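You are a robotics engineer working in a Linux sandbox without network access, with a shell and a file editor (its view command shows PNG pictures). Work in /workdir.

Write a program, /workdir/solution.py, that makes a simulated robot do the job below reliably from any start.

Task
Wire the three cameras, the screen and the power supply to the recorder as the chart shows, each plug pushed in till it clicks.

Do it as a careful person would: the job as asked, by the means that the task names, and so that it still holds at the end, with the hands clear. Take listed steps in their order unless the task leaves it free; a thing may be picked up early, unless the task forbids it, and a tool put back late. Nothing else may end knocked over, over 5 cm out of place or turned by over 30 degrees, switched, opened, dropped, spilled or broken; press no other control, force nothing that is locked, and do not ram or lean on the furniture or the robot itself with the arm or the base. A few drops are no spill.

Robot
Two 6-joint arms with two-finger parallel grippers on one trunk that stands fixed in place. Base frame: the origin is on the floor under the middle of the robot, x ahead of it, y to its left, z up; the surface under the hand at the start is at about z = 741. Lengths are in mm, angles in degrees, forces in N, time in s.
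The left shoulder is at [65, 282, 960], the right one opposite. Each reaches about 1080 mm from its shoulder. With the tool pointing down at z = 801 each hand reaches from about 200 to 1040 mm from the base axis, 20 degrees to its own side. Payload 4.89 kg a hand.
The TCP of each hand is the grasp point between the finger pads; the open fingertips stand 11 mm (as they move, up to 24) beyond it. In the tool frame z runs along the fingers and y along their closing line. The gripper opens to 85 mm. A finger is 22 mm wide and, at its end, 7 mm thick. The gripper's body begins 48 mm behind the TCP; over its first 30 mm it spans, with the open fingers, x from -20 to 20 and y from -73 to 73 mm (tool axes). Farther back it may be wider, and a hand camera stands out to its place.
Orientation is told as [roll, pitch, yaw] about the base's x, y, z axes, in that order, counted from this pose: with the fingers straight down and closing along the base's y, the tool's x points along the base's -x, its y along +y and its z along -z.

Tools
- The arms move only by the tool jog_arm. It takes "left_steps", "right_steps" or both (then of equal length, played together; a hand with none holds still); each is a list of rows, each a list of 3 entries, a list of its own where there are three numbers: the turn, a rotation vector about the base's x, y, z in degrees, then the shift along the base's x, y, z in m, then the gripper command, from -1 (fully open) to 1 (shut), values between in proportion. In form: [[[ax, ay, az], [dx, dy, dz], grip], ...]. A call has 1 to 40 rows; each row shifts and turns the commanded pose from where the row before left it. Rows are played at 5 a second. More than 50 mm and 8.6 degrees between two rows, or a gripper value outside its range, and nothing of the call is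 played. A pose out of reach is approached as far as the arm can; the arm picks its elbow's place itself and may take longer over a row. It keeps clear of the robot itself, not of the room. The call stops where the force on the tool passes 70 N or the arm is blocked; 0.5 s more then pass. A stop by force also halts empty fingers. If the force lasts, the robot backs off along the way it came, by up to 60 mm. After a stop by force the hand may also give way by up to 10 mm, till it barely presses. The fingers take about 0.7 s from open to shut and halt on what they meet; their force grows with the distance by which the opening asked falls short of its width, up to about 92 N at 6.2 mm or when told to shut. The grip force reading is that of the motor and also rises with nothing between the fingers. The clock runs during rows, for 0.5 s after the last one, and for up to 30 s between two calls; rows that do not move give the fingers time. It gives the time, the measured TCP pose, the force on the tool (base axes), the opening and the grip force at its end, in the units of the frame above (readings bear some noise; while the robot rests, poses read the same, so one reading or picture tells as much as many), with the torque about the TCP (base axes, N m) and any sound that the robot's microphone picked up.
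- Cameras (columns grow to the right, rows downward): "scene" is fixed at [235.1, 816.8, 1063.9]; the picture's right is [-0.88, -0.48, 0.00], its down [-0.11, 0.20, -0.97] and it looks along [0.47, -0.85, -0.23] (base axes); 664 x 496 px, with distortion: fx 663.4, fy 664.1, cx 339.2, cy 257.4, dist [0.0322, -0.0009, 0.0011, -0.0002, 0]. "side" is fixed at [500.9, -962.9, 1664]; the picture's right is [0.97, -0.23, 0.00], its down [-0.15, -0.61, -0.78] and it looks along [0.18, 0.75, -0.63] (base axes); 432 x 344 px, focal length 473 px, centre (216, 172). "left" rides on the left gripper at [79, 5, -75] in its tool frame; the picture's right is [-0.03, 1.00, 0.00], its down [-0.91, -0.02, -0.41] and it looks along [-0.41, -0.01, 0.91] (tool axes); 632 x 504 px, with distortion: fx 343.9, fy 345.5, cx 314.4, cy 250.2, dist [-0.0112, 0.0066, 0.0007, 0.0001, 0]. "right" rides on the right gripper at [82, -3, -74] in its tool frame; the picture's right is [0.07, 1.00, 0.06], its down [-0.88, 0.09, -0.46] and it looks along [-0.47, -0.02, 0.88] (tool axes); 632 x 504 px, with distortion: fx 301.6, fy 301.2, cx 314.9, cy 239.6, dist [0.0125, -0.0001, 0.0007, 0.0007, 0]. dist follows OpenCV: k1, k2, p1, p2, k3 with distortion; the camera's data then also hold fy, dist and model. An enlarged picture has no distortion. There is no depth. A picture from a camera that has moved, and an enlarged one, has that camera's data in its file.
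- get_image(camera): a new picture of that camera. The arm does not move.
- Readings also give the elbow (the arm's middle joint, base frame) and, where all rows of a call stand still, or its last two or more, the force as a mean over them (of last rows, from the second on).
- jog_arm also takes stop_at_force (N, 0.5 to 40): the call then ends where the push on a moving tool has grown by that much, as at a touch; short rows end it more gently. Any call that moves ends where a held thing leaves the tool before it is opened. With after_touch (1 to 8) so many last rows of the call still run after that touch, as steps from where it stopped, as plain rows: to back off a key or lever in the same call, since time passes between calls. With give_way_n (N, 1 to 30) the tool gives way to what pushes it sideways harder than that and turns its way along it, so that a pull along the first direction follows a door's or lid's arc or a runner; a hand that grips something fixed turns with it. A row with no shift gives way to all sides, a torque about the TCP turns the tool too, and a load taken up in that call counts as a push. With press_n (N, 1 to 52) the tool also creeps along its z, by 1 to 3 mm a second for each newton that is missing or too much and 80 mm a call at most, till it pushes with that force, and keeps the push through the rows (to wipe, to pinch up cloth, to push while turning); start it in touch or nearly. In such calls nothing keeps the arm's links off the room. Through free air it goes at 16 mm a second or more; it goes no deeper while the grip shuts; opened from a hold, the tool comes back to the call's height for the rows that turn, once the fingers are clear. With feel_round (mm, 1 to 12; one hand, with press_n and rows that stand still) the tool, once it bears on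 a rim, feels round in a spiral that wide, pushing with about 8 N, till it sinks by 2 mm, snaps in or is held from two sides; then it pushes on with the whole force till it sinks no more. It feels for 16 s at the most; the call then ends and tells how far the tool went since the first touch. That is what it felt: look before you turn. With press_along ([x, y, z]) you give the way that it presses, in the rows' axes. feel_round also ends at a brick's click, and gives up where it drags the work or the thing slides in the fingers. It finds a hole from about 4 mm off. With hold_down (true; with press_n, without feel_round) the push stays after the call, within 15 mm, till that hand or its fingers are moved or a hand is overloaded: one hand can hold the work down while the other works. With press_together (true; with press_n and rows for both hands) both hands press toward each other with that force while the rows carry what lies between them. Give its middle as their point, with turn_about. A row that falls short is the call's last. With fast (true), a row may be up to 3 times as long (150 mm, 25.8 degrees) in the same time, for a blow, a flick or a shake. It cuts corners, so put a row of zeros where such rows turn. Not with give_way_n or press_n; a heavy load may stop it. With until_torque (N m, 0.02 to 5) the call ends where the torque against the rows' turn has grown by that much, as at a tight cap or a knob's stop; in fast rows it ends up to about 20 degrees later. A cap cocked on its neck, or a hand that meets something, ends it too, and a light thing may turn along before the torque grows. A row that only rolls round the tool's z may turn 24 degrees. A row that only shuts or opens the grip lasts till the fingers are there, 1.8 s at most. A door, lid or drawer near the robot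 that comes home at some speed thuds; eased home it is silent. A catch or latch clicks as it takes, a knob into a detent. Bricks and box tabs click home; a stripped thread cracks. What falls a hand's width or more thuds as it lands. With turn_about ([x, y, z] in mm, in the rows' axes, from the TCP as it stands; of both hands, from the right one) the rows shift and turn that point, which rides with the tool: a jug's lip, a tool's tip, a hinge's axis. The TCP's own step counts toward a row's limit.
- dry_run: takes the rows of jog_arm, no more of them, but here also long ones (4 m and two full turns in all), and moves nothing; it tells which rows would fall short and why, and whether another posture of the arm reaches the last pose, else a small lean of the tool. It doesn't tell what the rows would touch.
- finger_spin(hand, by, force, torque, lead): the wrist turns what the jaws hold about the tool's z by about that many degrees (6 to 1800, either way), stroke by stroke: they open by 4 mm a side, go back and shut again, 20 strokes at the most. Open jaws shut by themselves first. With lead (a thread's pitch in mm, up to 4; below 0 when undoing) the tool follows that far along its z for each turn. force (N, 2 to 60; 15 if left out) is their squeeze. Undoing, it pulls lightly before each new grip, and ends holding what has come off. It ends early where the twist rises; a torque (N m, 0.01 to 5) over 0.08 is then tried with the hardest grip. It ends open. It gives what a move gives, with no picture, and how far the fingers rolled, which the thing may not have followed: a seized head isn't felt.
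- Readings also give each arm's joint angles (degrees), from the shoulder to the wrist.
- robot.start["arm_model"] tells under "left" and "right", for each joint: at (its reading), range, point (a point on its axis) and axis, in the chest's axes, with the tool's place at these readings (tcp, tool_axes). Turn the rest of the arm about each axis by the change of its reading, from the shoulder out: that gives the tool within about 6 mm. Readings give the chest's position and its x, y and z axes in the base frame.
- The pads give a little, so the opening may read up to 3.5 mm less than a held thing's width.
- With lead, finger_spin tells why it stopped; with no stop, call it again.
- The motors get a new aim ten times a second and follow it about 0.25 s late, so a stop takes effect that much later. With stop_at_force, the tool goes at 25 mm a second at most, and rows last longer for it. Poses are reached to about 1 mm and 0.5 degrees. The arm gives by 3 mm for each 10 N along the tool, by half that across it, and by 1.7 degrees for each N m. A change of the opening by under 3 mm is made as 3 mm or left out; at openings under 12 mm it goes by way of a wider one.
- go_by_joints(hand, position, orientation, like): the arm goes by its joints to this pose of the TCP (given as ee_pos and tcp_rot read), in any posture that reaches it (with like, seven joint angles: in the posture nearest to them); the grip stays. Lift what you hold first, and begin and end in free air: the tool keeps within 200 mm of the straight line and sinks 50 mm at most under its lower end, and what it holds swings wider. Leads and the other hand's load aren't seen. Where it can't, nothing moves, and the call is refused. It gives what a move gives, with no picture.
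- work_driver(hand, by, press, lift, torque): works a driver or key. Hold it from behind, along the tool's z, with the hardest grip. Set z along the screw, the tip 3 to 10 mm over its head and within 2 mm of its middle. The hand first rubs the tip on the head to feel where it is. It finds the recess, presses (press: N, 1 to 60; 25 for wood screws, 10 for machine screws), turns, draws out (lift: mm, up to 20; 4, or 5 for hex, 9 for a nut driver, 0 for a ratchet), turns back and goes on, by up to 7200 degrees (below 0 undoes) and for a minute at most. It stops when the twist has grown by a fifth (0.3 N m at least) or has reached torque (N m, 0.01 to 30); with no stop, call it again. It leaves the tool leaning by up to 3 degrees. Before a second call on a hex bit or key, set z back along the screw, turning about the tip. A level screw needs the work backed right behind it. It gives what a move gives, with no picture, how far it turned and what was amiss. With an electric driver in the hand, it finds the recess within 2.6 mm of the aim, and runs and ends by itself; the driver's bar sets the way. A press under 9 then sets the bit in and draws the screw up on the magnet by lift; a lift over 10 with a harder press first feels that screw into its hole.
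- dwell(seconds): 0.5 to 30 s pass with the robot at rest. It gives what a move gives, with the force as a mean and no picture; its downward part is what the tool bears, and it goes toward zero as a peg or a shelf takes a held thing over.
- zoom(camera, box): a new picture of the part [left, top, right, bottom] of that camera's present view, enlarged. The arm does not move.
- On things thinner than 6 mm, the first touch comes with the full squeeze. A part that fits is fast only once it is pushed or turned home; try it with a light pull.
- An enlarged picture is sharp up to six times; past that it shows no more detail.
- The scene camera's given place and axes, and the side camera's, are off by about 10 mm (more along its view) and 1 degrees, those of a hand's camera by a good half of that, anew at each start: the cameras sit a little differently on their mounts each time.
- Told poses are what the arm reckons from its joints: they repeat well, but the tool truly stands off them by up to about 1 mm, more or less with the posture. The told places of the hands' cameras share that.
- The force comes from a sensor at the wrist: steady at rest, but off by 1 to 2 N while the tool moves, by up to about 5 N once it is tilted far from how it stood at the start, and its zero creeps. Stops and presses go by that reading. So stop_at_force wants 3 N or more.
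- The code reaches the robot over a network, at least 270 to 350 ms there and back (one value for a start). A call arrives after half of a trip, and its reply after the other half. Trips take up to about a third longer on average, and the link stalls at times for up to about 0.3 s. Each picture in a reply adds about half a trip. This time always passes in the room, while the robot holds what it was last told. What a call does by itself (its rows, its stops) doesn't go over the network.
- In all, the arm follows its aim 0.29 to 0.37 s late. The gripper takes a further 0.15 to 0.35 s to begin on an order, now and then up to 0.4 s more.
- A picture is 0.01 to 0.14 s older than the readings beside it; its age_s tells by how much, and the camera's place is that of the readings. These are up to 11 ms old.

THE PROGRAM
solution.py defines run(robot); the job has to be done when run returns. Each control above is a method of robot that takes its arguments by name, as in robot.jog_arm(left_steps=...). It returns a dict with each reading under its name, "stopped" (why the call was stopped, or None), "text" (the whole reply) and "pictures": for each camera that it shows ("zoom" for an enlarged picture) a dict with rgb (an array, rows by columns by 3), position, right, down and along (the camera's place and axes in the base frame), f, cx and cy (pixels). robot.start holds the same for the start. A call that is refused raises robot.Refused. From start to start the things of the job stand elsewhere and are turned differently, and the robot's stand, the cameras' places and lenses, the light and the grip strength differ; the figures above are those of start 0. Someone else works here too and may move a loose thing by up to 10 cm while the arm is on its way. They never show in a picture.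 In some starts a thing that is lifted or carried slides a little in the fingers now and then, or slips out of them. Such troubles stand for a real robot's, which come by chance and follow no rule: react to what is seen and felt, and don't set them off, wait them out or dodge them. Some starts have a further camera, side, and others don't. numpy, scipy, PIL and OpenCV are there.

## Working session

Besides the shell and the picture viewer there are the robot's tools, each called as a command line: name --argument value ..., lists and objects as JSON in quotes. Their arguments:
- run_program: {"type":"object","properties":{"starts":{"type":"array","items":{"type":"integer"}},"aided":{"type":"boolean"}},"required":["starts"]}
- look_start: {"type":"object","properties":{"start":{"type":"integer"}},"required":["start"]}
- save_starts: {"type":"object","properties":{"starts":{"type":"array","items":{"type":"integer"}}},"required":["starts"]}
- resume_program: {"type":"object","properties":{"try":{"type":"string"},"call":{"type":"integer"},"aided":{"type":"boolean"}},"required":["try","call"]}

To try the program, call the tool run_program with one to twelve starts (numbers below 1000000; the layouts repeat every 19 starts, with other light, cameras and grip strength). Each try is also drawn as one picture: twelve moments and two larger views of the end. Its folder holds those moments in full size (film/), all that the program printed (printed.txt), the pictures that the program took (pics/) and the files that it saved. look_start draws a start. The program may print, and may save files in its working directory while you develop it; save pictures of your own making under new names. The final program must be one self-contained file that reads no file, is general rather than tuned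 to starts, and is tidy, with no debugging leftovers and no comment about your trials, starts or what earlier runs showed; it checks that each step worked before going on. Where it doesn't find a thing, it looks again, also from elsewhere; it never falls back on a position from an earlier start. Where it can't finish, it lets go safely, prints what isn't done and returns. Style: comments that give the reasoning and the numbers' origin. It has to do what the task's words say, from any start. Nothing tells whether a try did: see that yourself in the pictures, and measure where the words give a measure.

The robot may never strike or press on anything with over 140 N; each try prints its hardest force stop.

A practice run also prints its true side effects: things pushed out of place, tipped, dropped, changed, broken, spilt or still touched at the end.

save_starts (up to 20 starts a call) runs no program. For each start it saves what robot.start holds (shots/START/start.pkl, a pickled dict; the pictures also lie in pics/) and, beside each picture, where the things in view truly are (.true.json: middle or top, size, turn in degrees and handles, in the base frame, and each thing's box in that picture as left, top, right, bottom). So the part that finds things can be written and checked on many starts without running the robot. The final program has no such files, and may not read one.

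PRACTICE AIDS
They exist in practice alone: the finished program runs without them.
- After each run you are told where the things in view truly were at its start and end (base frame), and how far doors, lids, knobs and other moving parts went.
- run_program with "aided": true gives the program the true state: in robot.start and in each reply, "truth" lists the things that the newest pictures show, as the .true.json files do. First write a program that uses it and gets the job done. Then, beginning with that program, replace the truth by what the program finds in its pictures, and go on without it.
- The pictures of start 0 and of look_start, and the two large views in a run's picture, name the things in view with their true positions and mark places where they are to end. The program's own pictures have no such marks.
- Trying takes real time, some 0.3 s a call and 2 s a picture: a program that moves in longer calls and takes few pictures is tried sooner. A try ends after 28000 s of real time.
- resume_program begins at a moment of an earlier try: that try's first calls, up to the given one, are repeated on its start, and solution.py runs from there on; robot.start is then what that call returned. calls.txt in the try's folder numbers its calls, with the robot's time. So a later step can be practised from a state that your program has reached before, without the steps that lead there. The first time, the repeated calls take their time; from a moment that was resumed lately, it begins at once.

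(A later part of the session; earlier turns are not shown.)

```bash
cd /workdir; mkdir -p dev; cat > dev/base.py <<'EOF'
import numpy as np, time, pickle
from scipy.spatial.transform import Rotation as Rot
R0=np.diag([-1.,1.,-1.])
def ori(roll=0,pitch=0,yaw=0): return Rot.from_euler('xyz',[roll,pitch,yaw],degrees=True).as_matrix()@R0
class Rig:
    def __init__(s,robot):
        s.r=robot; s.last=robot.start; s.grip={'left':-1,'right':-1}; s.log=[]
    def pose(s,h): return np.array(s.last[h+'_ee_pos'],float), ori(*s.last[h+'_tcp_rot'])
    def move(s,h,p=None,R=None,grip=None,step=40,hold=0,**kw):
        p0,Ra=s.pose(h); p=p0 if p is None else np.array(p,float); R=Ra if R is None else R
        if grip is not None: s.grip[h]=grip
        rv=np.degrees(Rot.from_matrix(R@Ra.T).as_rotvec())
        n=int(max(1,np.ceil(np.linalg.norm(p-p0)/step),np.ceil(np.linalg.norm(rv)/7)))
        rows=[[list(map(float,rv/n)),list(map(float,(p-p0)/n/1000)),s.grip[h]]]*n+[[[0,0,0],[0,0,0],s.grip[h]]]*hold
        t=time.time()
        s.last=s.r.jog_arm(**{h+'_steps':rows},**kw)
        L=s.last
        print('move',h,np.round(p,1),'->',L[h+'_ee_pos'],L[h+'_tcp_rot'],'F',L[h+'_wrist_force'],'w',L[h+'_grip_width'],L['stopped'],list(L['pictures']),'t',L['time_s'],'real',round(time.time()-t,1))
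        return L
    def snap(s,cam,box=None,tag=''):
        t=time.time()
        r=s.r.get_image(camera=cam) if box is None else s.r.zoom(camera=cam,box=[int(b) for b in box])
        p=list(r['pictures'].values())[0]
        print('snap',len(s.log),tag,cam,box,p['rgb'].shape,p['f'],p['cx'],p['cy'],round(time.time()-t,1))
        s.log.append(dict(tag=tag,cam=cam,box=box,pic=p,poses={h:s.pose(h) for h in ('left','right')},w={h:s.last[h+'_grip_width'] for h in ('left','right')},truth=r.get('truth'),text=r['text']))
        return p
    def save(s): pickle.dump(s.log,open('log.pkl','wb'))
def proj(p,X):
    d=np.array(X)-p['position']; z=d@p['along']
    return np.array([p['cx']+p['f']*(d@p['right'])/z,p['cy']+p.get('fy',p['f'])*(d@p['down'])/z])
def around(p,X,w):
    u,v=proj(p,X); H,W=p['rgb'].shape[:2]; h=w*H/W
    l=np.clip(u-w/2,0,W-w); t=np.clip(v-h/2,0,H-h)
    return [l,t,l+w,t+h]
EOF
cat > dev/e1.py <<'EOF'
def run(robot):
    g=Rig(robot)
    print([k for k in robot.start])
    print([m for m in dir(robot) if not m.startswith('_')])
    try:
        L=g.move('right',[700,-170,860],ori(pitch=-30),hold=1); print(L['text'])
        L=g.move('left',[700,250,860],ori(pitch=-30),hold=1)
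        p=g.snap('right'); print(g.log[-1]['text'])
        g.snap('right',around(p,[796,-152,748],105)); print(g.log[-1]['text'])
        g.snap('right',around(p,[765,-92,748],105))
        g.snap('right',around(p,[840,-190,775],105))
        g.snap('right',around(p,[840,0,775],150))
        p=g.snap('left')
        g.snap('left',around(p,[777,268,748],105))
        g.snap('left',around(p,[753,176,748],105))
        g.snap('left',around(p,[752,353,748],105))
        g.snap('left',around(p,[810,290,775],105))
        g.snap('left',around(p,[820,150,775],150))
        p=g.snap('scene')
        g.snap('scene',around(p,[686,117,748],80))
        g.snap('scene',around(p,[596,380,748],110))
        g.snap('scene',around(p,[690,250,920],330))
    finally:
        g.save()
EOF
cat dev/base.py dev/e1.py > solution.py
```

```text
(no output)
```

run_program --starts '[0]' --aided true

```text
start 0: the program ran to its end; ended at 13 s after 17 calls; force stops 0; side effects: none; picture: runs/003_start0/film.png
truly, at the start (base frame, mm): red lead middle [601.0, 267.0, 746.0]; red plug middle [596.0, 380.0, 747.0], turned -35.0 degrees; red plug middle [752.0, 353.0, 747.0], turned -61.0 degrees; black lead middle [641.0, 250.0, 744.0]; black plug middle [777.0, 268.0, 747.0], turned -93.0 degrees; black plug middle [753.0, 176.0, 747.0], turned -114.0 degrees; yellow lead middle [634.0, 7.0, 746.0]; yellow plug middle [686.0, 117.0, 749.0], turned -39.0 degrees; yellow plug middle [779.0, 45.0, 748.0], turned -73.0 degrees; blue lead middle [671.0, -7.0, 745.0]; blue plug middle [781.0, -93.0, 748.0], turned -131.0 degrees; blue plug middle [749.0, -92.0, 748.0], turned -126.0 degrees; green lead middle [670.0, -231.0, 744.0]; green plug middle [796.0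, -152.0, 748.0], turned -69.0 degrees; green plug middle [801.0, -300.0, 748.0], turned -98.0 degrees
truly, at the end (base frame, mm): red lead middle [601.0, 267.0, 746.0]; red plug middle [596.0, 380.0, 747.0], turned -35.0 degrees; red plug middle [752.0, 353.0, 747.0], turned -61.0 degrees; black lead middle [641.0, 250.0, 744.0]; black plug middle [777.0, 268.0, 747.0], turned -93.0 degrees; black plug middle [753.0, 176.0, 747.0], turned -114.0 degrees; yellow lead middle [634.0, 7.0, 746.0]; yellow plug middle [686.0, 117.0, 749.0], turned -39.0 degrees; yellow plug middle [779.0, 45.0, 748.0], turned -73.0 degrees; blue lead middle [671.0, -7.0, 745.0]; blue plug middle [781.0, -93.0, 748.0], turned -131.0 degrees; blue plug middle [749.0, -92.0, 748.0], turned -126.0 degrees; green lead middle [670.0, -231.0, 744.0]; green plug middle [796.0, -152.0, 748.0], turned -69.0 degrees; green plug middle [801.0, -300.0, 748.0], turned -98.0 degrees
], [0.0, 0.0, 1.0]]
move left [700. 250. 860.] -> [699.8, 249.5, 860.7] [0.2, -29.9, 0.0] F [0.1, -0.6, -0.5] w 85.2 None [] t 5.4 real 1.8
snap 0  right None (504, 632, 3) 301.6 314.9 239.6 1.1
taken
snap 1  right [np.float64(297.2544809358912), np.float64(195.90165585044195), np.float64(402.2544809358912), np.float64(279.6358330656318)] (504, 632, 3) 1809.3 108.7 267.8 0.8
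6.00 times; it has an f, cx and cy of its own
snap 2  right [np.float64(385.6243339879866), np.float64(180.73527533177526), np.float64(490.6243339879866), np.float64(264.46945254696516)] (504, 632, 3) 1811.1 -417.4 358.0 0.7
snap 3  right [np.float64(247.51704658565637), np.float64(243.62850373010258), np.float64(352.5170465856564), np.float64(327.3626809452925)] (504, 632, 3) 1811.1 408.3 -20.6 0.7
snap 4  right [np.float64(440.25689611378743), np.float64(247.13576684661746), np.float64(590.2568961137874), np.float64(366.7560200111744)] (504, 632, 3) 1281.9 -526.0 -30.5 0.8
snap 5  left None (504, 632, 3) 343.9 314.4 250.2 0.8
snap 6  left [np.float64(284.1391134264152), np.float64(201.81829098248835), np.float64(389.1391134264152), np.float64(285.5524681976782)] (504, 632, 3) 2068.0 182.9 295.2 0.7
snap 7  left [np.float64(134.79464574889965), np.float64(181.8665810629617), np.float64(239.79464574889965), np.float64(265.6007582781516)] (504, 632, 3) 2060.1 1084.0 415.2 0.7
snap 8  left [np.float64(425.89163345478823), np.float64(173.2595706362995), np.float64(530.8916334547882), np.float64(256.9937478514894)] (504, 632, 3) 2055.4 -661.5 465.8 0.7
snap 9  left [np.float64(316.28040470596716), np.float64(260.7386278037889), np.float64(421.28040470596716), np.float64(344.47280501897876)] (504, 632, 3) 2068.0 -9.8 -58.4 0.7
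snap 10  left [np.float64(98.46028308580026), np.float64(253.98691581202917), np.float64(248.46028308580026), np.float64(373.60716897658614)] (504, 632, 3) 1441.4 910.3 -10.3 0.8
snap 11  scene None (496, 664, 3) 663.4 339.2 257.4 1.0
snap 12  scene [np.float64(254.23826509287903), np.float64(317.1458413908504), np.float64(334.23826509287903), np.float64(376.90487753542874)] (498, 664, 3) 5509.0 707.0 -488.9 0.7
snap 13  scene [np.float64(168.58084208449452), np.float64(412.30357052699964), np.float64(278.5808420844945), np.float64(494.47224522579484)] (498, 664, 3) 4019.0 1032.5 -928.4 0.7
snap 14  scene [np.float64(58.69904896422824), np.float64(113.59629997720296), np.float64(388.69904896422827), np.float64(360.10232407358853)] (498, 664, 3) 1340.5 565.0 291.1 0.8
```

```bash
cd /workdir; ls runs/003_start0 runs/003_start0/*/; head -40 runs/003_start0/printed.txt; cat runs/003_start0/calls.txt | head -5; cat > dev/mont.py <<'EOF'
import sys,pickle,numpy as np,cv2
def mont(ims,out,cols=3,scale=1.0,labels=None):
    H=max(i.shape[0] for i in ims); W=max(i.shape[1] for i in ims)
    rows=(len(ims)+cols-1)//cols
    M=np.zeros((H*rows,W*cols,3),np.uint8)
    for k,im in enumerate(ims):
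        if im.ndim==2: im=np.dstack([im]*3)
        im=np.ascontiguousarray(im).copy()
        if labels: cv2.putText(im,str(labels[k]),(4,18),0,0.6,(255,255,0),2)
        M[H*(k//cols):H*(k//cols)+im.shape[0],W*(k%cols):W*(k%cols)+im.shape[1]]=im
    if scale!=1: M=cv2.resize(M,None,fx=scale,fy=scale,interpolation=cv2.INTER_AREA)
    cv2.imwrite(out,M[...,::-1])
if __name__=='__main__':
    L=pickle.load(open(sys.argv[1]+'/log.pkl','rb'))
    idx=eval(sys.argv[2]); cols=int(sys.argv[3]) if len(sys.argv)>3 else 3; sc=float(sys.argv[4]) if len(sys.argv)>4 else 1
    mont([L[i]['pic']['rgb'][::-1,::-1] if L[i]['cam'] in('left','right') else L[i]['pic']['rgb'] for i in idx],'/workdir/v/m.png',cols,sc,[f"{i} {L[i]['tag']}" for i in idx])
EOF
python3 dev/mont.py runs/003_start0 "[0,1,2,3,4,5,6,7,8]"
```

```text
runs/003_start0:
calls.txt
film
film.png
log.pkl
pics
printed.txt
solution.py

runs/003_start0/film/:
00_0s.png
01_0s.png
02_5s.png
03_5s.png
04_5s.png
05_11s.png
06_11s.png
07_11s.png
08_11s.png
09_11s.png
10_13s.png
11_13s.png

runs/003_start0/pics/:
000_left.json
000_left.png
000_right.json
000_right.png
000_scene.json
000_scene.png
000_side.json
000_side.png
004_right.json
004_right.png
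005_zoom.json
005_zoom.png
006_zoom.json
006_zoom.png
007_zoom.json
007_zoom.png
008_zoom.json
008_zoom.png
009_left.json
009_left.png
010_zoom.json
010_zoom.png
011_zoom.json
011_zoom.png
012_zoom.json
012_zoom.png
013_zoom.json
013_zoom.png
014_zoom.json
014_zoom.png
016_scene.json
016_scene.png
017_zoom.json
017_zoom.png
018_zoom.json
018_zoom.png
019_zoom.json
019_zoom.png
['stopped', 'text', 'time_s', 'left_ee_pos', 'left_tcp_rot', 'left_wrist_force', 'left_ft_torque', 'left_grip_width', 'left_grasp_force', 'left_joint angles', 'left_elbow', 'right_ee_pos', 'right_tcp_rot', 'right_wrist_force', 'right_ft_torque', 'right_grip_width', 'right_grasp_force', 'right_joint angles', 'right_elbow', 'chest position', 'chest axes', 'truth', 'pictures', 'arm_model']
['Refused', 'start']
move right [ 700. -170.  860.] -> [699.2, -170.1, 859.9] [-0.1, -30.0, 0.1] F [0.1, -0.3, -0.9] w 85.2 None [] t 2.7 real 1.8
time_s: 2.7
left_ee_pos: [651.0, 305.8, 1107.0]
left_tcp_rot: [0.0, 0.0, 0.0]
left_wrist_force: [-0.4, -0.1, -0.1]
left_ft_torque: [0.02, -0.06, 0.0]
left_grip_width: 85.2
left_grasp_force: 0.0
left_joint angles: [-1.9, 13.0, 0.0, 80.6, 93.6, 90.0, -1.9]
left_elbow: [155.9, 415.9, 1374.1]
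right_ee_pos: [699.2, -170.1, 859.9]
right_tcp_rot: [-0.1, -30.0, 0.1]
right_wrist_force: [0.1, -0.3, -0.9]
right_ft_torque: [0.07, -0.08, 0.0]
right_grip_width: 85.2
right_grasp_force: 0.1
right_joint angles: [12.3, 31.5, 0.0, 108.8, 169.7, 96.2, 10.7]
right_elbow: [275.9, -366.0, 1321.8]
right joints allow a turn about the tool's z of: [160.0, -180.0]
chest position: [-0.0, -0.0, 960.0]
chest axes: [[1.0, 0.0, 0.0], [0.0, 1.0, 0.0], [0.0, 0.0, 1.0]]
move left [700. 250. 860.] -> [699.8, 249.5, 860.7] [0.2, -29.9, 0.0] F [0.1, -0.6, -0.5] w 85.2 None [] t 5.4 real 1.8
snap 0  right None (504, 632, 3) 301.6 314.9 239.6 1.1
taken
snap 1  right [np.float64(297.2544809358912), np.float64(195.90165585044195), np.float64(402.2544809358912), np.float64(279.6358330656318)] (504, 632, 3) 1809.3 108.7 267.8 0.8
6.00 times; it has an f, cx and cy of its own
snap 2  right [np.float64(385.6243339879866), np.float64(180.73527533177526), np.float64(490.6243339879866), np.float64(264.46945254696516)] (504, 632, 3) 1811.1 -417.4 358.0 0.7
snap 3  right [np.float64(247.51704658565637), np.float64(243.62850373010258), np.float64(352.5170465856564), np.float64(327.3626809452925)] (504, 632, 3) 1811.1 408.3 -20.6 0.7
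snap 4  right [np.float64(440.25689611378743), np.float64(247.13576684661746), np.float64(590.2568961137874), np.float64(366.7560200111744)] (504, 632, 3) 1281.9 -526.0 -30.5 0.8
snap 5  left None (504, 632, 3) 343.9 314.4 250.2 0.8
snap 6  left [np.float64(284.1391134264152), np.float64(201.81829098248835), np.float64(389.1391134264152), np.float64(285.5524681976782)] (504, 632, 3) 2068.0 182.9 295.2 0.7
snap 7  left [np.float64(134.79464574889965), np.float64(181.8665810629617), np.float64(239.79464574889965), np.float64(265.6007582781516)] (504, 632, 3) 2060.1 1084.0 415.2 0.7
snap 8  left [np.float64(425.89163345478823), np.float64(173.2595706362995), np.float64(530.8916334547882), np.float64(256.9937478514894)] (504, 632, 3) 2055.4 -661.5 465.8 0.7
snap 9  left [np.float64(316.28040470596716), np.float64(260.7386278037889), np.float64(421.28040470596716), np.float64(344.47280501897876)] (504, 632, 3) 2068.0 -9.8 -58.4 0.7
snap 10  left [np.float64(98.46028308580026), np.float64(253.98691581202917), np.float64(248.46028308580026), np.float64(373.60716897658614)] (504, 632, 3) 1441.4 910.3 -10.3 0.8
snap 11  scene None (496, 664, 3) 663.4 339.2 257.4 1.0
snap 12  scene [np.float64(254.23826509287903), np.float64(317.1458413908504), np.float64(334.23826509287903), np.float64(376.90487753542874)] (498, 664, 3) 5509.0 707.0 -488.9 0.7
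snap 13  scene [np.float64(168.58084208449452), np.float64(412.30357052699964), np.float64(278.5808420844945), np.float64(494.47224522579484)] (498, 664, 3) 4019.0 1032.5 -928.4 0.7
1 2.7 s jog_arm
2 5.4 s jog_arm
3 5.7 s get_image
4 6.2 s zoom
5 6.8 s zoom
```

View /workdir/v/m.png

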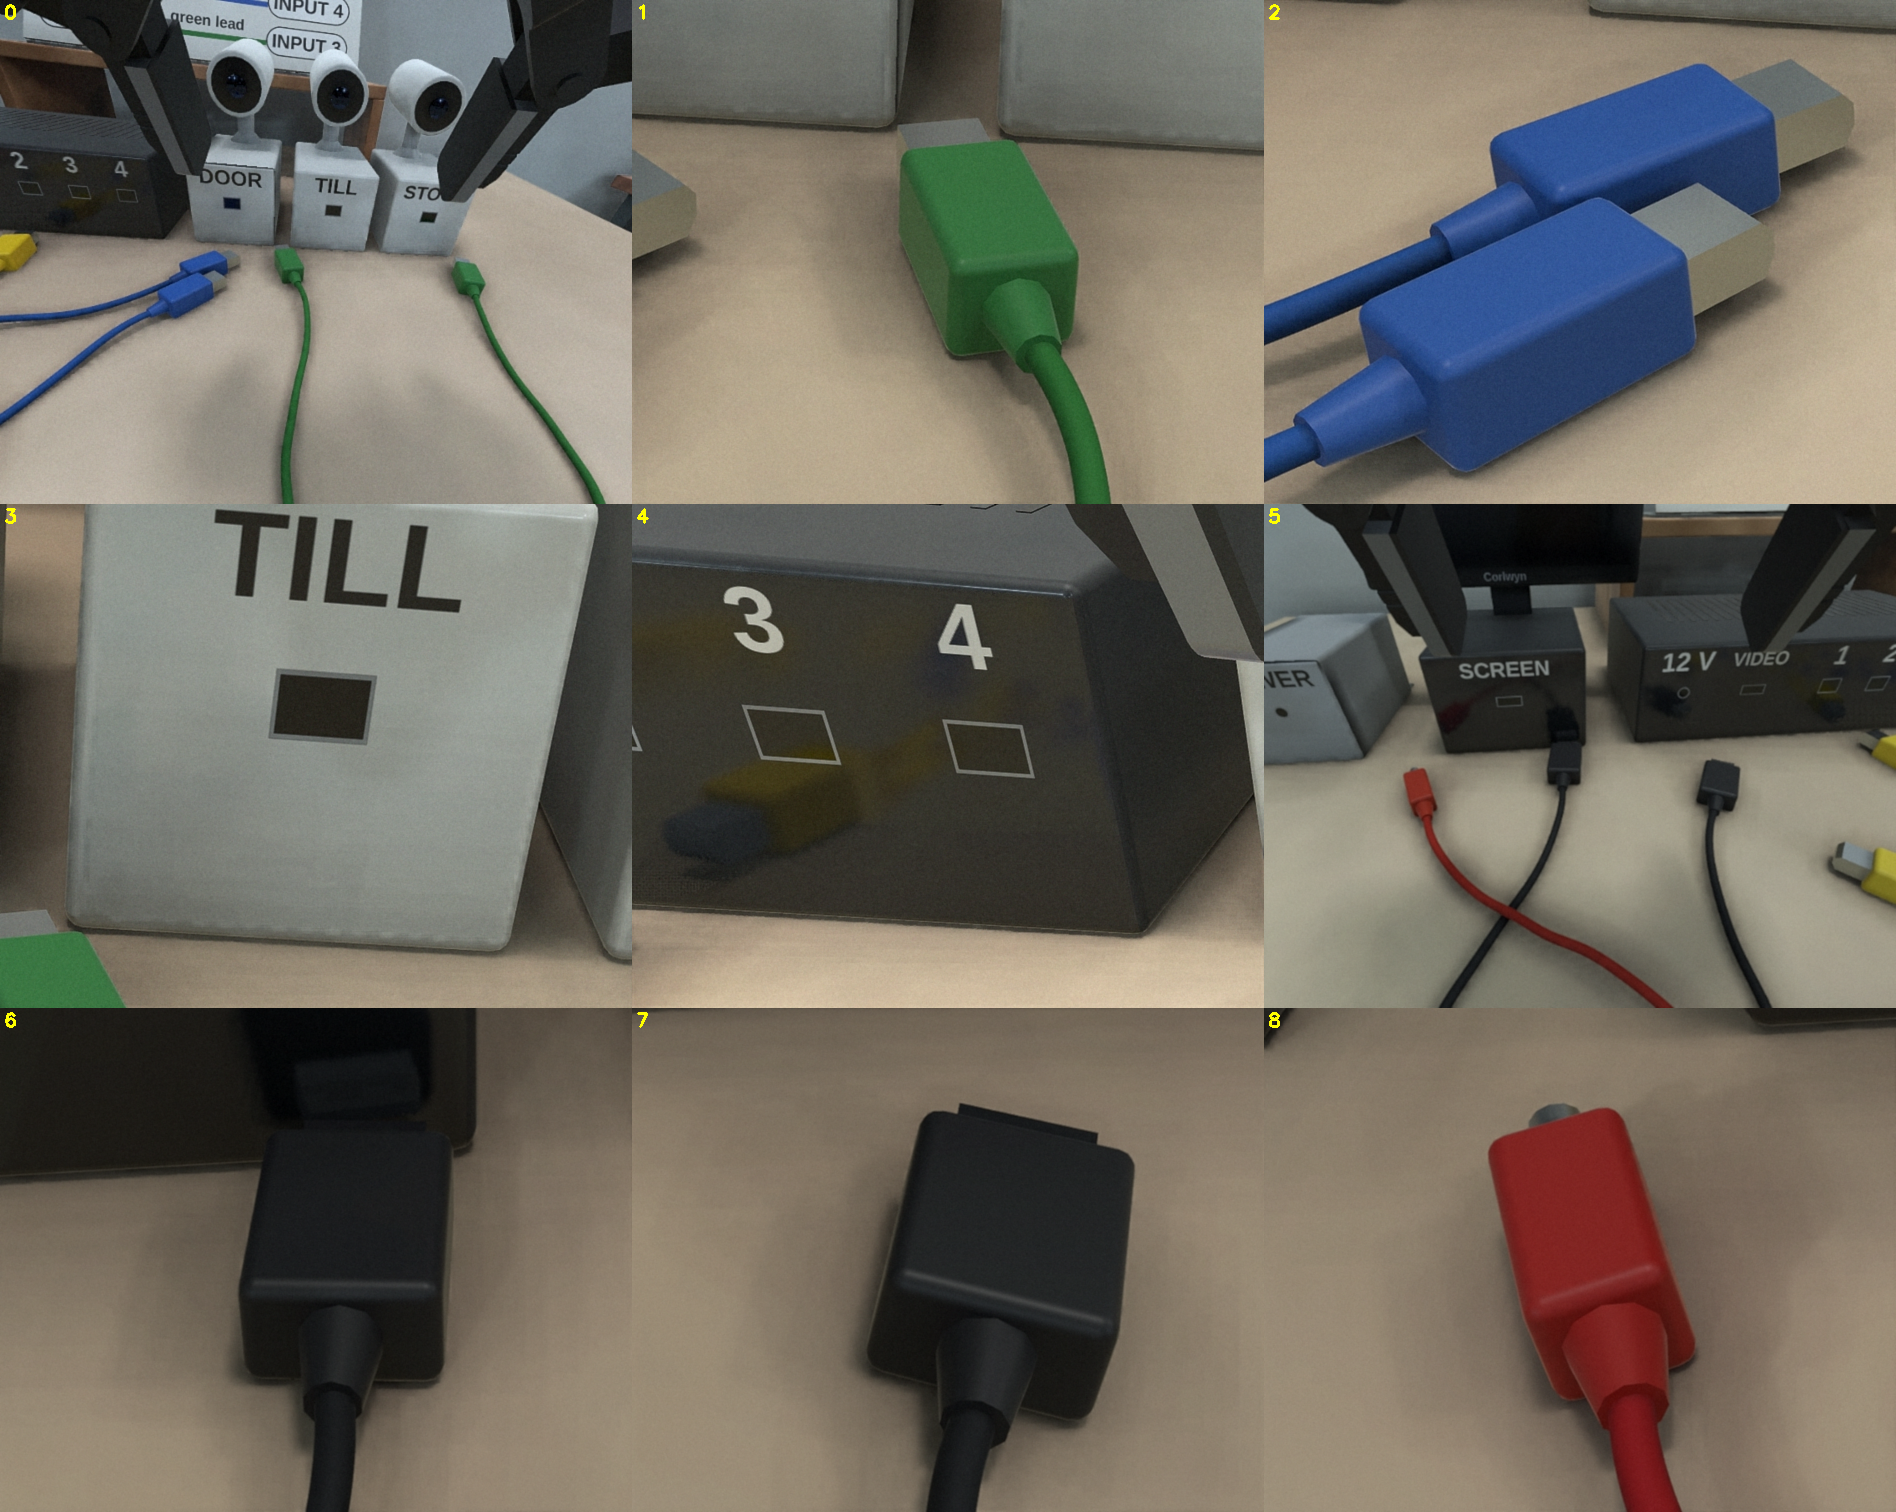

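```bash
cd /workdir; python3 dev/mont.py runs/003_start0 "[9,10,11,12,13,14]"
```

```text
(no output)
```

View /workdir/v/m.png

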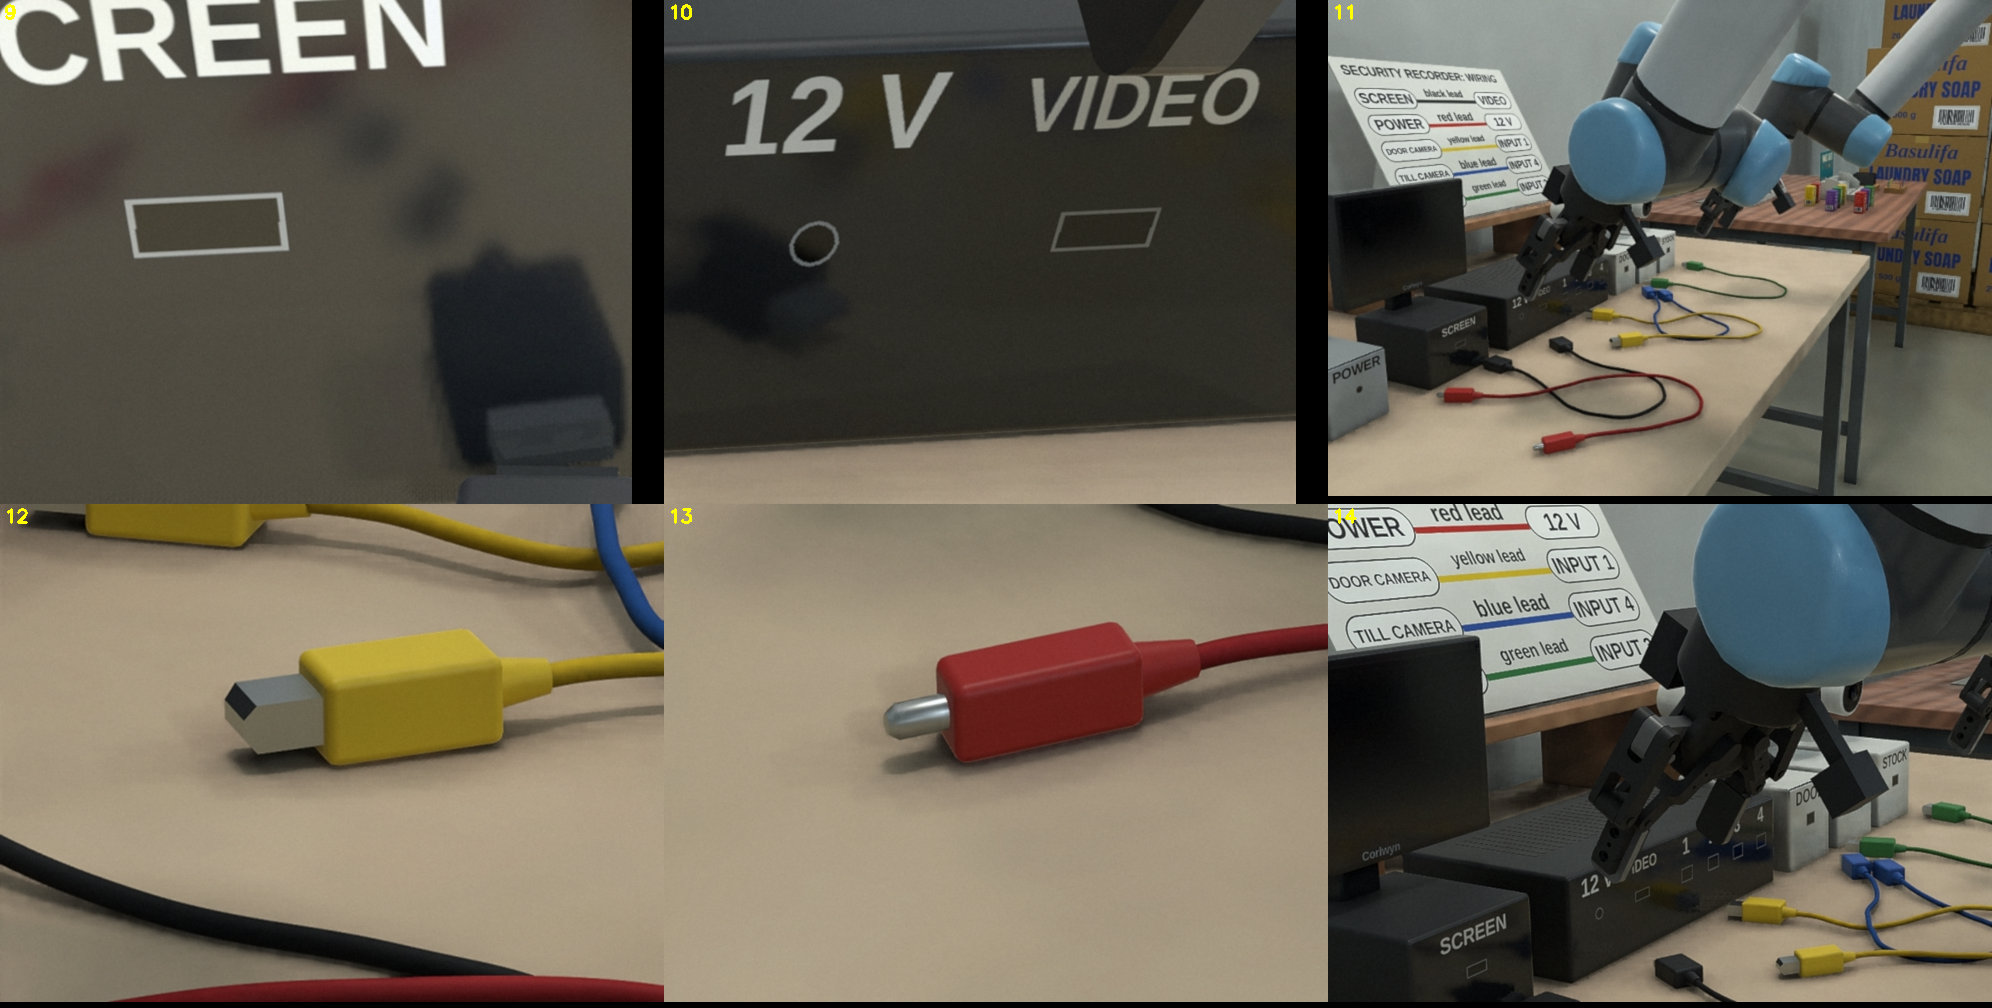

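```bash
cd /workdir; cat > dev/tri.py <<'EOF'
import pickle,numpy as np,cv2
def ray(p,uv):
    K=np.array([[p['f'],0,p['cx']],[0,p.get('fy',p['f']),p['cy']],[0,0,1]])
    x,y=cv2.undistortPoints(np.array([[uv]],float),K,np.array(p.get('dist',[0]*5),float))[0,0]
    d=p['along']+x*p['right']+y*p['down']; return p['position'],d/np.linalg.norm(d)
def tri(rays):
    A=sum(np.eye(3)-np.outer(d,d) for o,d in rays); b=sum((np.eye(3)-np.outer(d,d))@o for o,d in rays)
    X=np.linalg.solve(A,b); return X,[round(float(np.linalg.norm(np.cross(X-o,d))),2) for o,d in rays]
def onz(p,uv,z):
    o,d=ray(p,uv); return o+d*(z-o[2])/d[2]
EOF
python3 - <<'EOF'
import sys; sys.path.insert(0,'dev')
from tri import *
L=pickle.load(open('runs/003_start0/log.pkl','rb'))
print({k:v for k,v in L[1]['pic'].items() if k!='rgb'})
fl=lambda u,v:(631-u,503-v)
r=L[0]['pic']; l=L[5]['pic']; s=L[14]['pic']
print('door',tri([ray(r,fl(232,203)),ray(s,(1810-1328,818-504))]))
print('stock',tri([ray(r,fl(428,217)),ray(s,(1895-1328,780-504))]))
print('4',tri([ray(r,fl(127,196)),ray(s,(1761-1328,841-504))]))
print('screen',tri([ray(l,fl(1508-1264,701-504)),ray(s,(1477-1328,968-504))]))
print('12v',tri([ray(l,fl(1683-1264,692-504)),ray(s,(1599-1328,914-504))]))
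print('1',tri([ray(l,fl(1829-1264,685-504)),ray(s,(1687-1328,873-504))]))
for uv in [(0,232),(165,238),(195,240),(276,244),(292,247),(368,250),(380,251),(455,254)]: print(onz(r,fl(*uv),741))
from PIL import ImageFont,features
print(features.check('freetype2'),ImageFont.load_default(30))
EOF
```

```text
{'position': array([ 590. , -173.9,  882.9]), 'right': array([-0.03  ,  0.9951, -0.094 ]), 'down': array([0.533 , 0.0954, 0.8408]), 'along': array([ 0.8456, -0.0248, -0.5333]), 'f': 1809.3, 'cx': 108.7, 'cy': 267.8, 'age_s': 0.048}
door (array([ 820.24469074, -107.97790316,  788.32359796]), [0.81, 0.81])
stock (array([ 827.44242023, -269.83526225,  789.51649059]), [0.05, 0.05])
4 (array([815.10964025, -27.64355318, 787.67283195]), [1.16, 1.16])
screen (array([788.52891849, 297.2854585 , 791.64814641]), [2.7, 2.7])
12v (array([793.74148229, 187.30454714, 791.81840041]), [2.22, 2.22])
1 (array([792.68198982,  95.88026448, 795.22666849]), [2.65, 2.65])
[816.45562586  89.69888443 741.        ]
[833.67098846 -40.48234161 741.        ]
[835.37690392 -67.14299112 741.        ]
[ 842.76969162 -141.2262011   741.        ]
[ 839.98462725 -156.83678029  741.        ]
[ 848.60832926 -230.72322971  741.        ]
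[ 848.93721567 -242.65335607  741.        ]
[ 857.80046438 -320.56900265  741.        ]
True <PIL.ImageFont.FreeTypeFont object at 0x7fa8dfc25550>
```

```bash
cd /workdir; cat >> dev/base.py <<'EOF'
def mount(g,h):
    p=g.r.start['pictures'][h]; P=np.array(g.r.start[h+'_ee_pos']); R=ori(*g.r.start[h+'_tcp_rot'])
    return R.T@(p['position']-P), R.T@np.array([p['right'],p['down'],p['along']]).T
def look(g,h,X,d,roll,pitch,yaw,off=(0,0)):
    t,C=mount(g,h); R=ori(roll,pitch,yaw)
    v=np.array([off[0],off[1],1.]); v/=np.linalg.norm(v)
    cam=np.array(X)-d*(R@C@v)
    g.move(h,cam-R@t,R,hold=1)
    P,R=g.pose(h); p=dict(g.r.start['pictures'][h]); W=R@C
    p.update(position=P+R@t,right=W[:,0],down=W[:,1],along=W[:,2]); return p
EOF
cat > dev/e2.py <<'EOF'
def run(robot):
    g=Rig(robot)
    S={'right':dict(s3=[820,14,785],s4=[823,-27,785],door=[828,-106,785],till=[835,-190,785],stock=[842,-274,785]),
       'left':dict(power=[790,435,785],screen=[797,297,785],v12=[805,184,785],video=[809,138,785],s1=[813,92,785],s2=[816,53,785])}
    try:
        for h,c in (('right','door'),('left','v12')):
            for k,(d,ro,pi,ya,off) in enumerate([(300,0,-30,5,(0,-.1)),(220,0,-40,5,(0,0)),(260,0,-30,35,(0,-.1)),(260,0,-30,-25,(0,-.1)),(330,0,-15,5,(0,0)),(260,20,-35,5,(0,-.2)),(260,-20,-35,5,(0,-.2)),(260,0,-55,5,(0,-.5))]):
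                if h=='left' and k in (2,3): ya={2:25,3:-35}[k]
                p=look(g,h,S[h][c],d,ro,pi,ya,off)
                g.snap(h,tag=f'{k} full')
                for n,X in S[h].items():
                    u,v=proj(p,X)
                    if 30<u<600 and 30<v<470: g.snap(h,around(p,X,105),tag=f'{k} {n}')
            g.move(h,[540,-330 if h=='right' else 330,1050],ori())
    finally:
        g.save()
EOF
cat dev/base.py dev/e2.py > solution.py
```

```text
(no output)
```

run_program --starts '[0]'

```text
start 0: the program ran to its end; ended at 93 s after 117 calls; force stops 0; side effects: none; picture: runs/004_start0/film.png
truly, at the start (base frame, mm): red lead middle [601.0, 267.0, 746.0]; red plug middle [596.0, 380.0, 747.0], turned -35.0 degrees; red plug middle [752.0, 353.0, 747.0], turned -61.0 degrees; black lead middle [641.0, 250.0, 744.0]; black plug middle [777.0, 268.0, 747.0], turned -93.0 degrees; black plug middle [753.0, 176.0, 747.0], turned -114.0 degrees; yellow lead middle [634.0, 7.0, 746.0]; yellow plug middle [686.0, 117.0, 749.0], turned -39.0 degrees; yellow plug middle [779.0, 45.0, 748.0], turned -73.0 degrees; blue lead middle [671.0, -7.0, 745.0]; blue plug middle [781.0, -93.0, 748.0], turned -131.0 degrees; blue plug middle [749.0, -92.0, 748.0], turned -126.0 degrees; green lead middle [670.0, -231.0, 744.0]; green plug middle [796.0, -152.0, 748.0], turned -69.0 degrees; green plug middle [801.0, -300.0, 748.0], turned -98.0 degrees
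truly, at the end (base frame, mm): red lead middle [601.0, 267.0, 746.0]; red plug middle [596.0, 380.0, 747.0], turned -35.0 degrees; red plug middle [752.0, 353.0, 747.0], turned -61.0 degrees; black lead middle [641.0, 250.0, 744.0]; black plug middle [777.0, 268.0, 747.0], turned -93.0 degrees; black plug middle [753.0, 176.0, 747.0], turned -114.0 degrees; yellow lead middle [634.0, 7.0, 746.0]; yellow plug middle [686.0, 117.0, 749.0], turned -39.0 degrees; yellow plug middle [779.0, 45.0, 748.0], turned -73.0 degrees; blue lead middle [671.0, -7.0, 745.0]; blue plug middle [781.0, -93.0, 748.0], turned -131.0 degrees; blue plug middle [749.0, -92.0, 748.0], turned -126.0 degrees; green lead middle [670.0, -231.0, 744.0]; green plug middle [796.0, -152.0, 748.0], turned -69.0 degrees; green plug middle [801.0, -300.0, 748.0], turned -98.0 degrees
64(63.356397364818605), np.float64(161.23433829129578), np.float64(168.3563973648186), np.float64(244.96851550648566)] (504, 632, 3) 2050.6 1506.5 537.0 0.7
move left [721.  234.7 936.1] -> [721.7, 235.1, 936.4] [-20.2, -34.9, 5.0] F [0.2, -1.2, -1.1] w 85.2 None [] t 81.4 real 1.5
snap 87 6 full left None (504, 632, 3) 343.9 314.4 250.2 1.1
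snap 88 6 screen left [np.float64(429.3911610592059), np.float64(150.1631680409091), np.float64(534.3911610592058), np.float64(233.897345256099)] (504, 632, 3) 2053.8 -685.2 602.8 0.8
snap 89 6 v12 left [np.float64(262.17278762746946), np.float64(138.55978162800022), np.float64(367.17278762746946), np.float64(222.2939588431901)] (504, 632, 3) 2066.4 315.2 672.6 0.8
snap 90 6 video left [np.float64(206.90398240423463), np.float64(135.36661945075423), np.float64(311.9039824042346), np.float64(219.1007966659441)] (504, 632, 3) 2064.8 652.2 690.7 0.7
snap 91 6 s1 left [np.float64(157.45033884402102), np.float64(132.5094289704162), np.float64(262.450338844021), np.float64(216.24360618560607)] (504, 632, 3) 2058.5 945.5 707.7 0.7
snap 92 6 s2 left [np.float64(119.20339940764612), np.float64(129.99216883085984), np.float64(224.20339940764612), np.float64(213.7263460460497)] (504, 632, 3) 2055.4 1172.7 725.1 0.7
move left [706.1 170.  965.2] -> [705.9, 169.6, 965.4] [-0.1, -55.0, 5.2] F [0.2, -1.6, 0.4] w 85.2 None [] t 86.8 real 1.4
snap 93 7 full left None (504, 632, 3) 343.9 314.4 250.2 1.0
snap 94 7 screen left [np.float64(429.04991679670593), np.float64(33.112060579500096), np.float64(534.0499167967059), np.float64(116.84623779468997)] (504, 632, 3) 2053.8 -686.6 1301.8 0.8
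snap 95 7 v12 left [np.float64(262.41385949525574), np.float64(35.59586876593271), np.float64(367.41385949525574), np.float64(119.33004598112258)] (504, 632, 3) 2056.0 315.4 1286.6 0.7
snap 96 7 video left [np.float64(194.3403885240415), np.float64(37.35760774043574), np.float64(299.3403885240415), np.float64(121.09178495562561)] (504, 632, 3) 2054.1 723.3 1274.2 0.7
snap 97 7 s1 left [np.float64(126.47813217918286), np.float64(39.11388048802361), np.float64(231.47813217918286), np.float64(122.84805770321348)] (504, 632, 3) 2053.8 1131.4 1265.9 0.7
snap 98 7 s2 left [np.float64(68.83428210389937), np.float64(40.213413705151666), np.float64(173.83428210389937), np.float64(123.94759092034154)] (504, 632, 3) 2052.2 1478.7 1259.8 0.7
move left [ 540.  330. 1050.] -> [539.7, 329.8, 1050.1] [-0.1, -0.1, -0.2] F [0.2, 0.5, 0.0] w 85.2 None [] t 92.4 real 1.7
```

```bash
cd /workdir; python3 - <<'EOF'
import sys; sys.path.insert(0,'dev')
from mont import *
L=pickle.load(open('runs/004_start0/log.pkl','rb'))
F=[l for l in L if 'full' in l['tag']]
mont([l['pic']['rgb'][::-1,::-1] for l in F],'v/m.png',4,0.75,[l['tag'] for l in F])
EOF
grep move runs/004_start0/printed.txt
```

```text
move right [ 700.  -103.7  945.9] -> [699.8, -103.9, 945.8] [0.0, -29.9, 4.9] F [-0.3, -0.8, -1.3] w 85.2 None [] t 2.3 real 1.4
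move right [ 735.6 -105.3  864.2] -> [735.1, -105.0, 864.3] [0.2, -40.2, 4.8] F [-0.2, -0.8, -1.3] w 85.2 None [] t 7.3 real 1.3
move right [ 742.6 -151.   921.3] -> [742.3, -151.5, 920.8] [-0.2, -30.2, 35.3] F [0.7, -0.9, -1.5] w 85.2 None [] t 12.4 real 1.4
move right [746.3 -54.5 921.3] -> [746.1, -54.3, 922.9] [0.1, -29.6, -25.0] F [-0.5, -0.3, -1.0] w 85.2 None [] t 18.3 real 1.9
move right [ 702.9 -105.5  976.3] -> [703.2, -105.0, 976.1] [-0.2, -15.2, 4.9] F [0.1, 0.1, -0.7] w 85.2 None [] t 23.5 real 1.4
move right [ 743.1 -159.7  928.4] -> [743.4, -159.8, 928.6] [20.1, -35.0, 5.2] F [0.5, -1.4, -1.6] w 85.2 None [] t 28.7 real 1.3
move right [738.3 -40.4 920.3] -> [738.3, -39.9, 919.3] [-20.0, -35.3, 4.8] F [0.0, -0.1, -0.8] w 85.2 None [] t 34.1 real 1.5
move right [719.7 -95.3 954. ] -> [720.2, -96.1, 954.5] [0.0, -54.9, 5.0] F [0.4, -1.1, -2.0] w 85.2 None [] t 39.5 real 1.4
move right [ 540. -330. 1050.] -> [539.7, -328.8, 1049.3] [0.2, 0.0, 0.0] F [0.0, 0.3, -0.3] w 85.2 None [] t 45.2 real 1.6
move left [687.4 171.1 959.1] -> [687.3, 171.1, 959.9] [-0.3, -30.1, 5.3] F [0.0, 0.2, -0.4] w 85.2 None [] t 47.6 real 1.6
move left [716.4 173.5 874.8] -> [716.3, 173.7, 874.1] [0.4, -39.9, 4.4] F [-1.1, -1.4, 0.2] w 85.2 None [] t 52.4 real 1.3
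move left [726.2 144.  932.6] -> [727.0, 144.5, 933.0] [0.0, -30.1, 25.1] F [-0.5, -0.8, -0.5] w 85.2 None [] t 57.4 real 1.3
move left [730.9 232.3 932.6] -> [730.5, 232.3, 933.2] [0.2, -30.2, -34.9] F [0.4, -0.8, -0.1] w 85.2 None [] t 63.9 real 2.0
move left [693.4 172.6 989.4] -> [693.4, 172.4, 989.0] [-0.2, -14.7, 5.1] F [-0.5, 0.1, -0.6] w 85.2 None [] t 69.5 real 1.8
move left [733.  112.9 934.1] -> [732.2, 113.3, 934.0] [20.1, -35.0, 5.0] F [-1.2, -1.3, 1.1] w 85.2 None [] t 75.3 real 1.4
move left [721.  234.7 936.1] -> [721.7, 235.1, 936.4] [-20.2, -34.9, 5.0] F [0.2, -1.2, -1.1] w 85.2 None [] t 81.4 real 1.5
move left [706.1 170.  965.2] -> [705.9, 169.6, 965.4] [-0.1, -55.0, 5.2] F [0.2, -1.6, 0.4] w 85.2 None [] t 86.8 real 1.4
move left [ 540.  330. 1050.] -> [539.7, 329.8, 1050.1] [-0.1, -0.1, -0.2] F [0.2, 0.5, 0.0] w 85.2 None [] t 92.4 real 1.7
```

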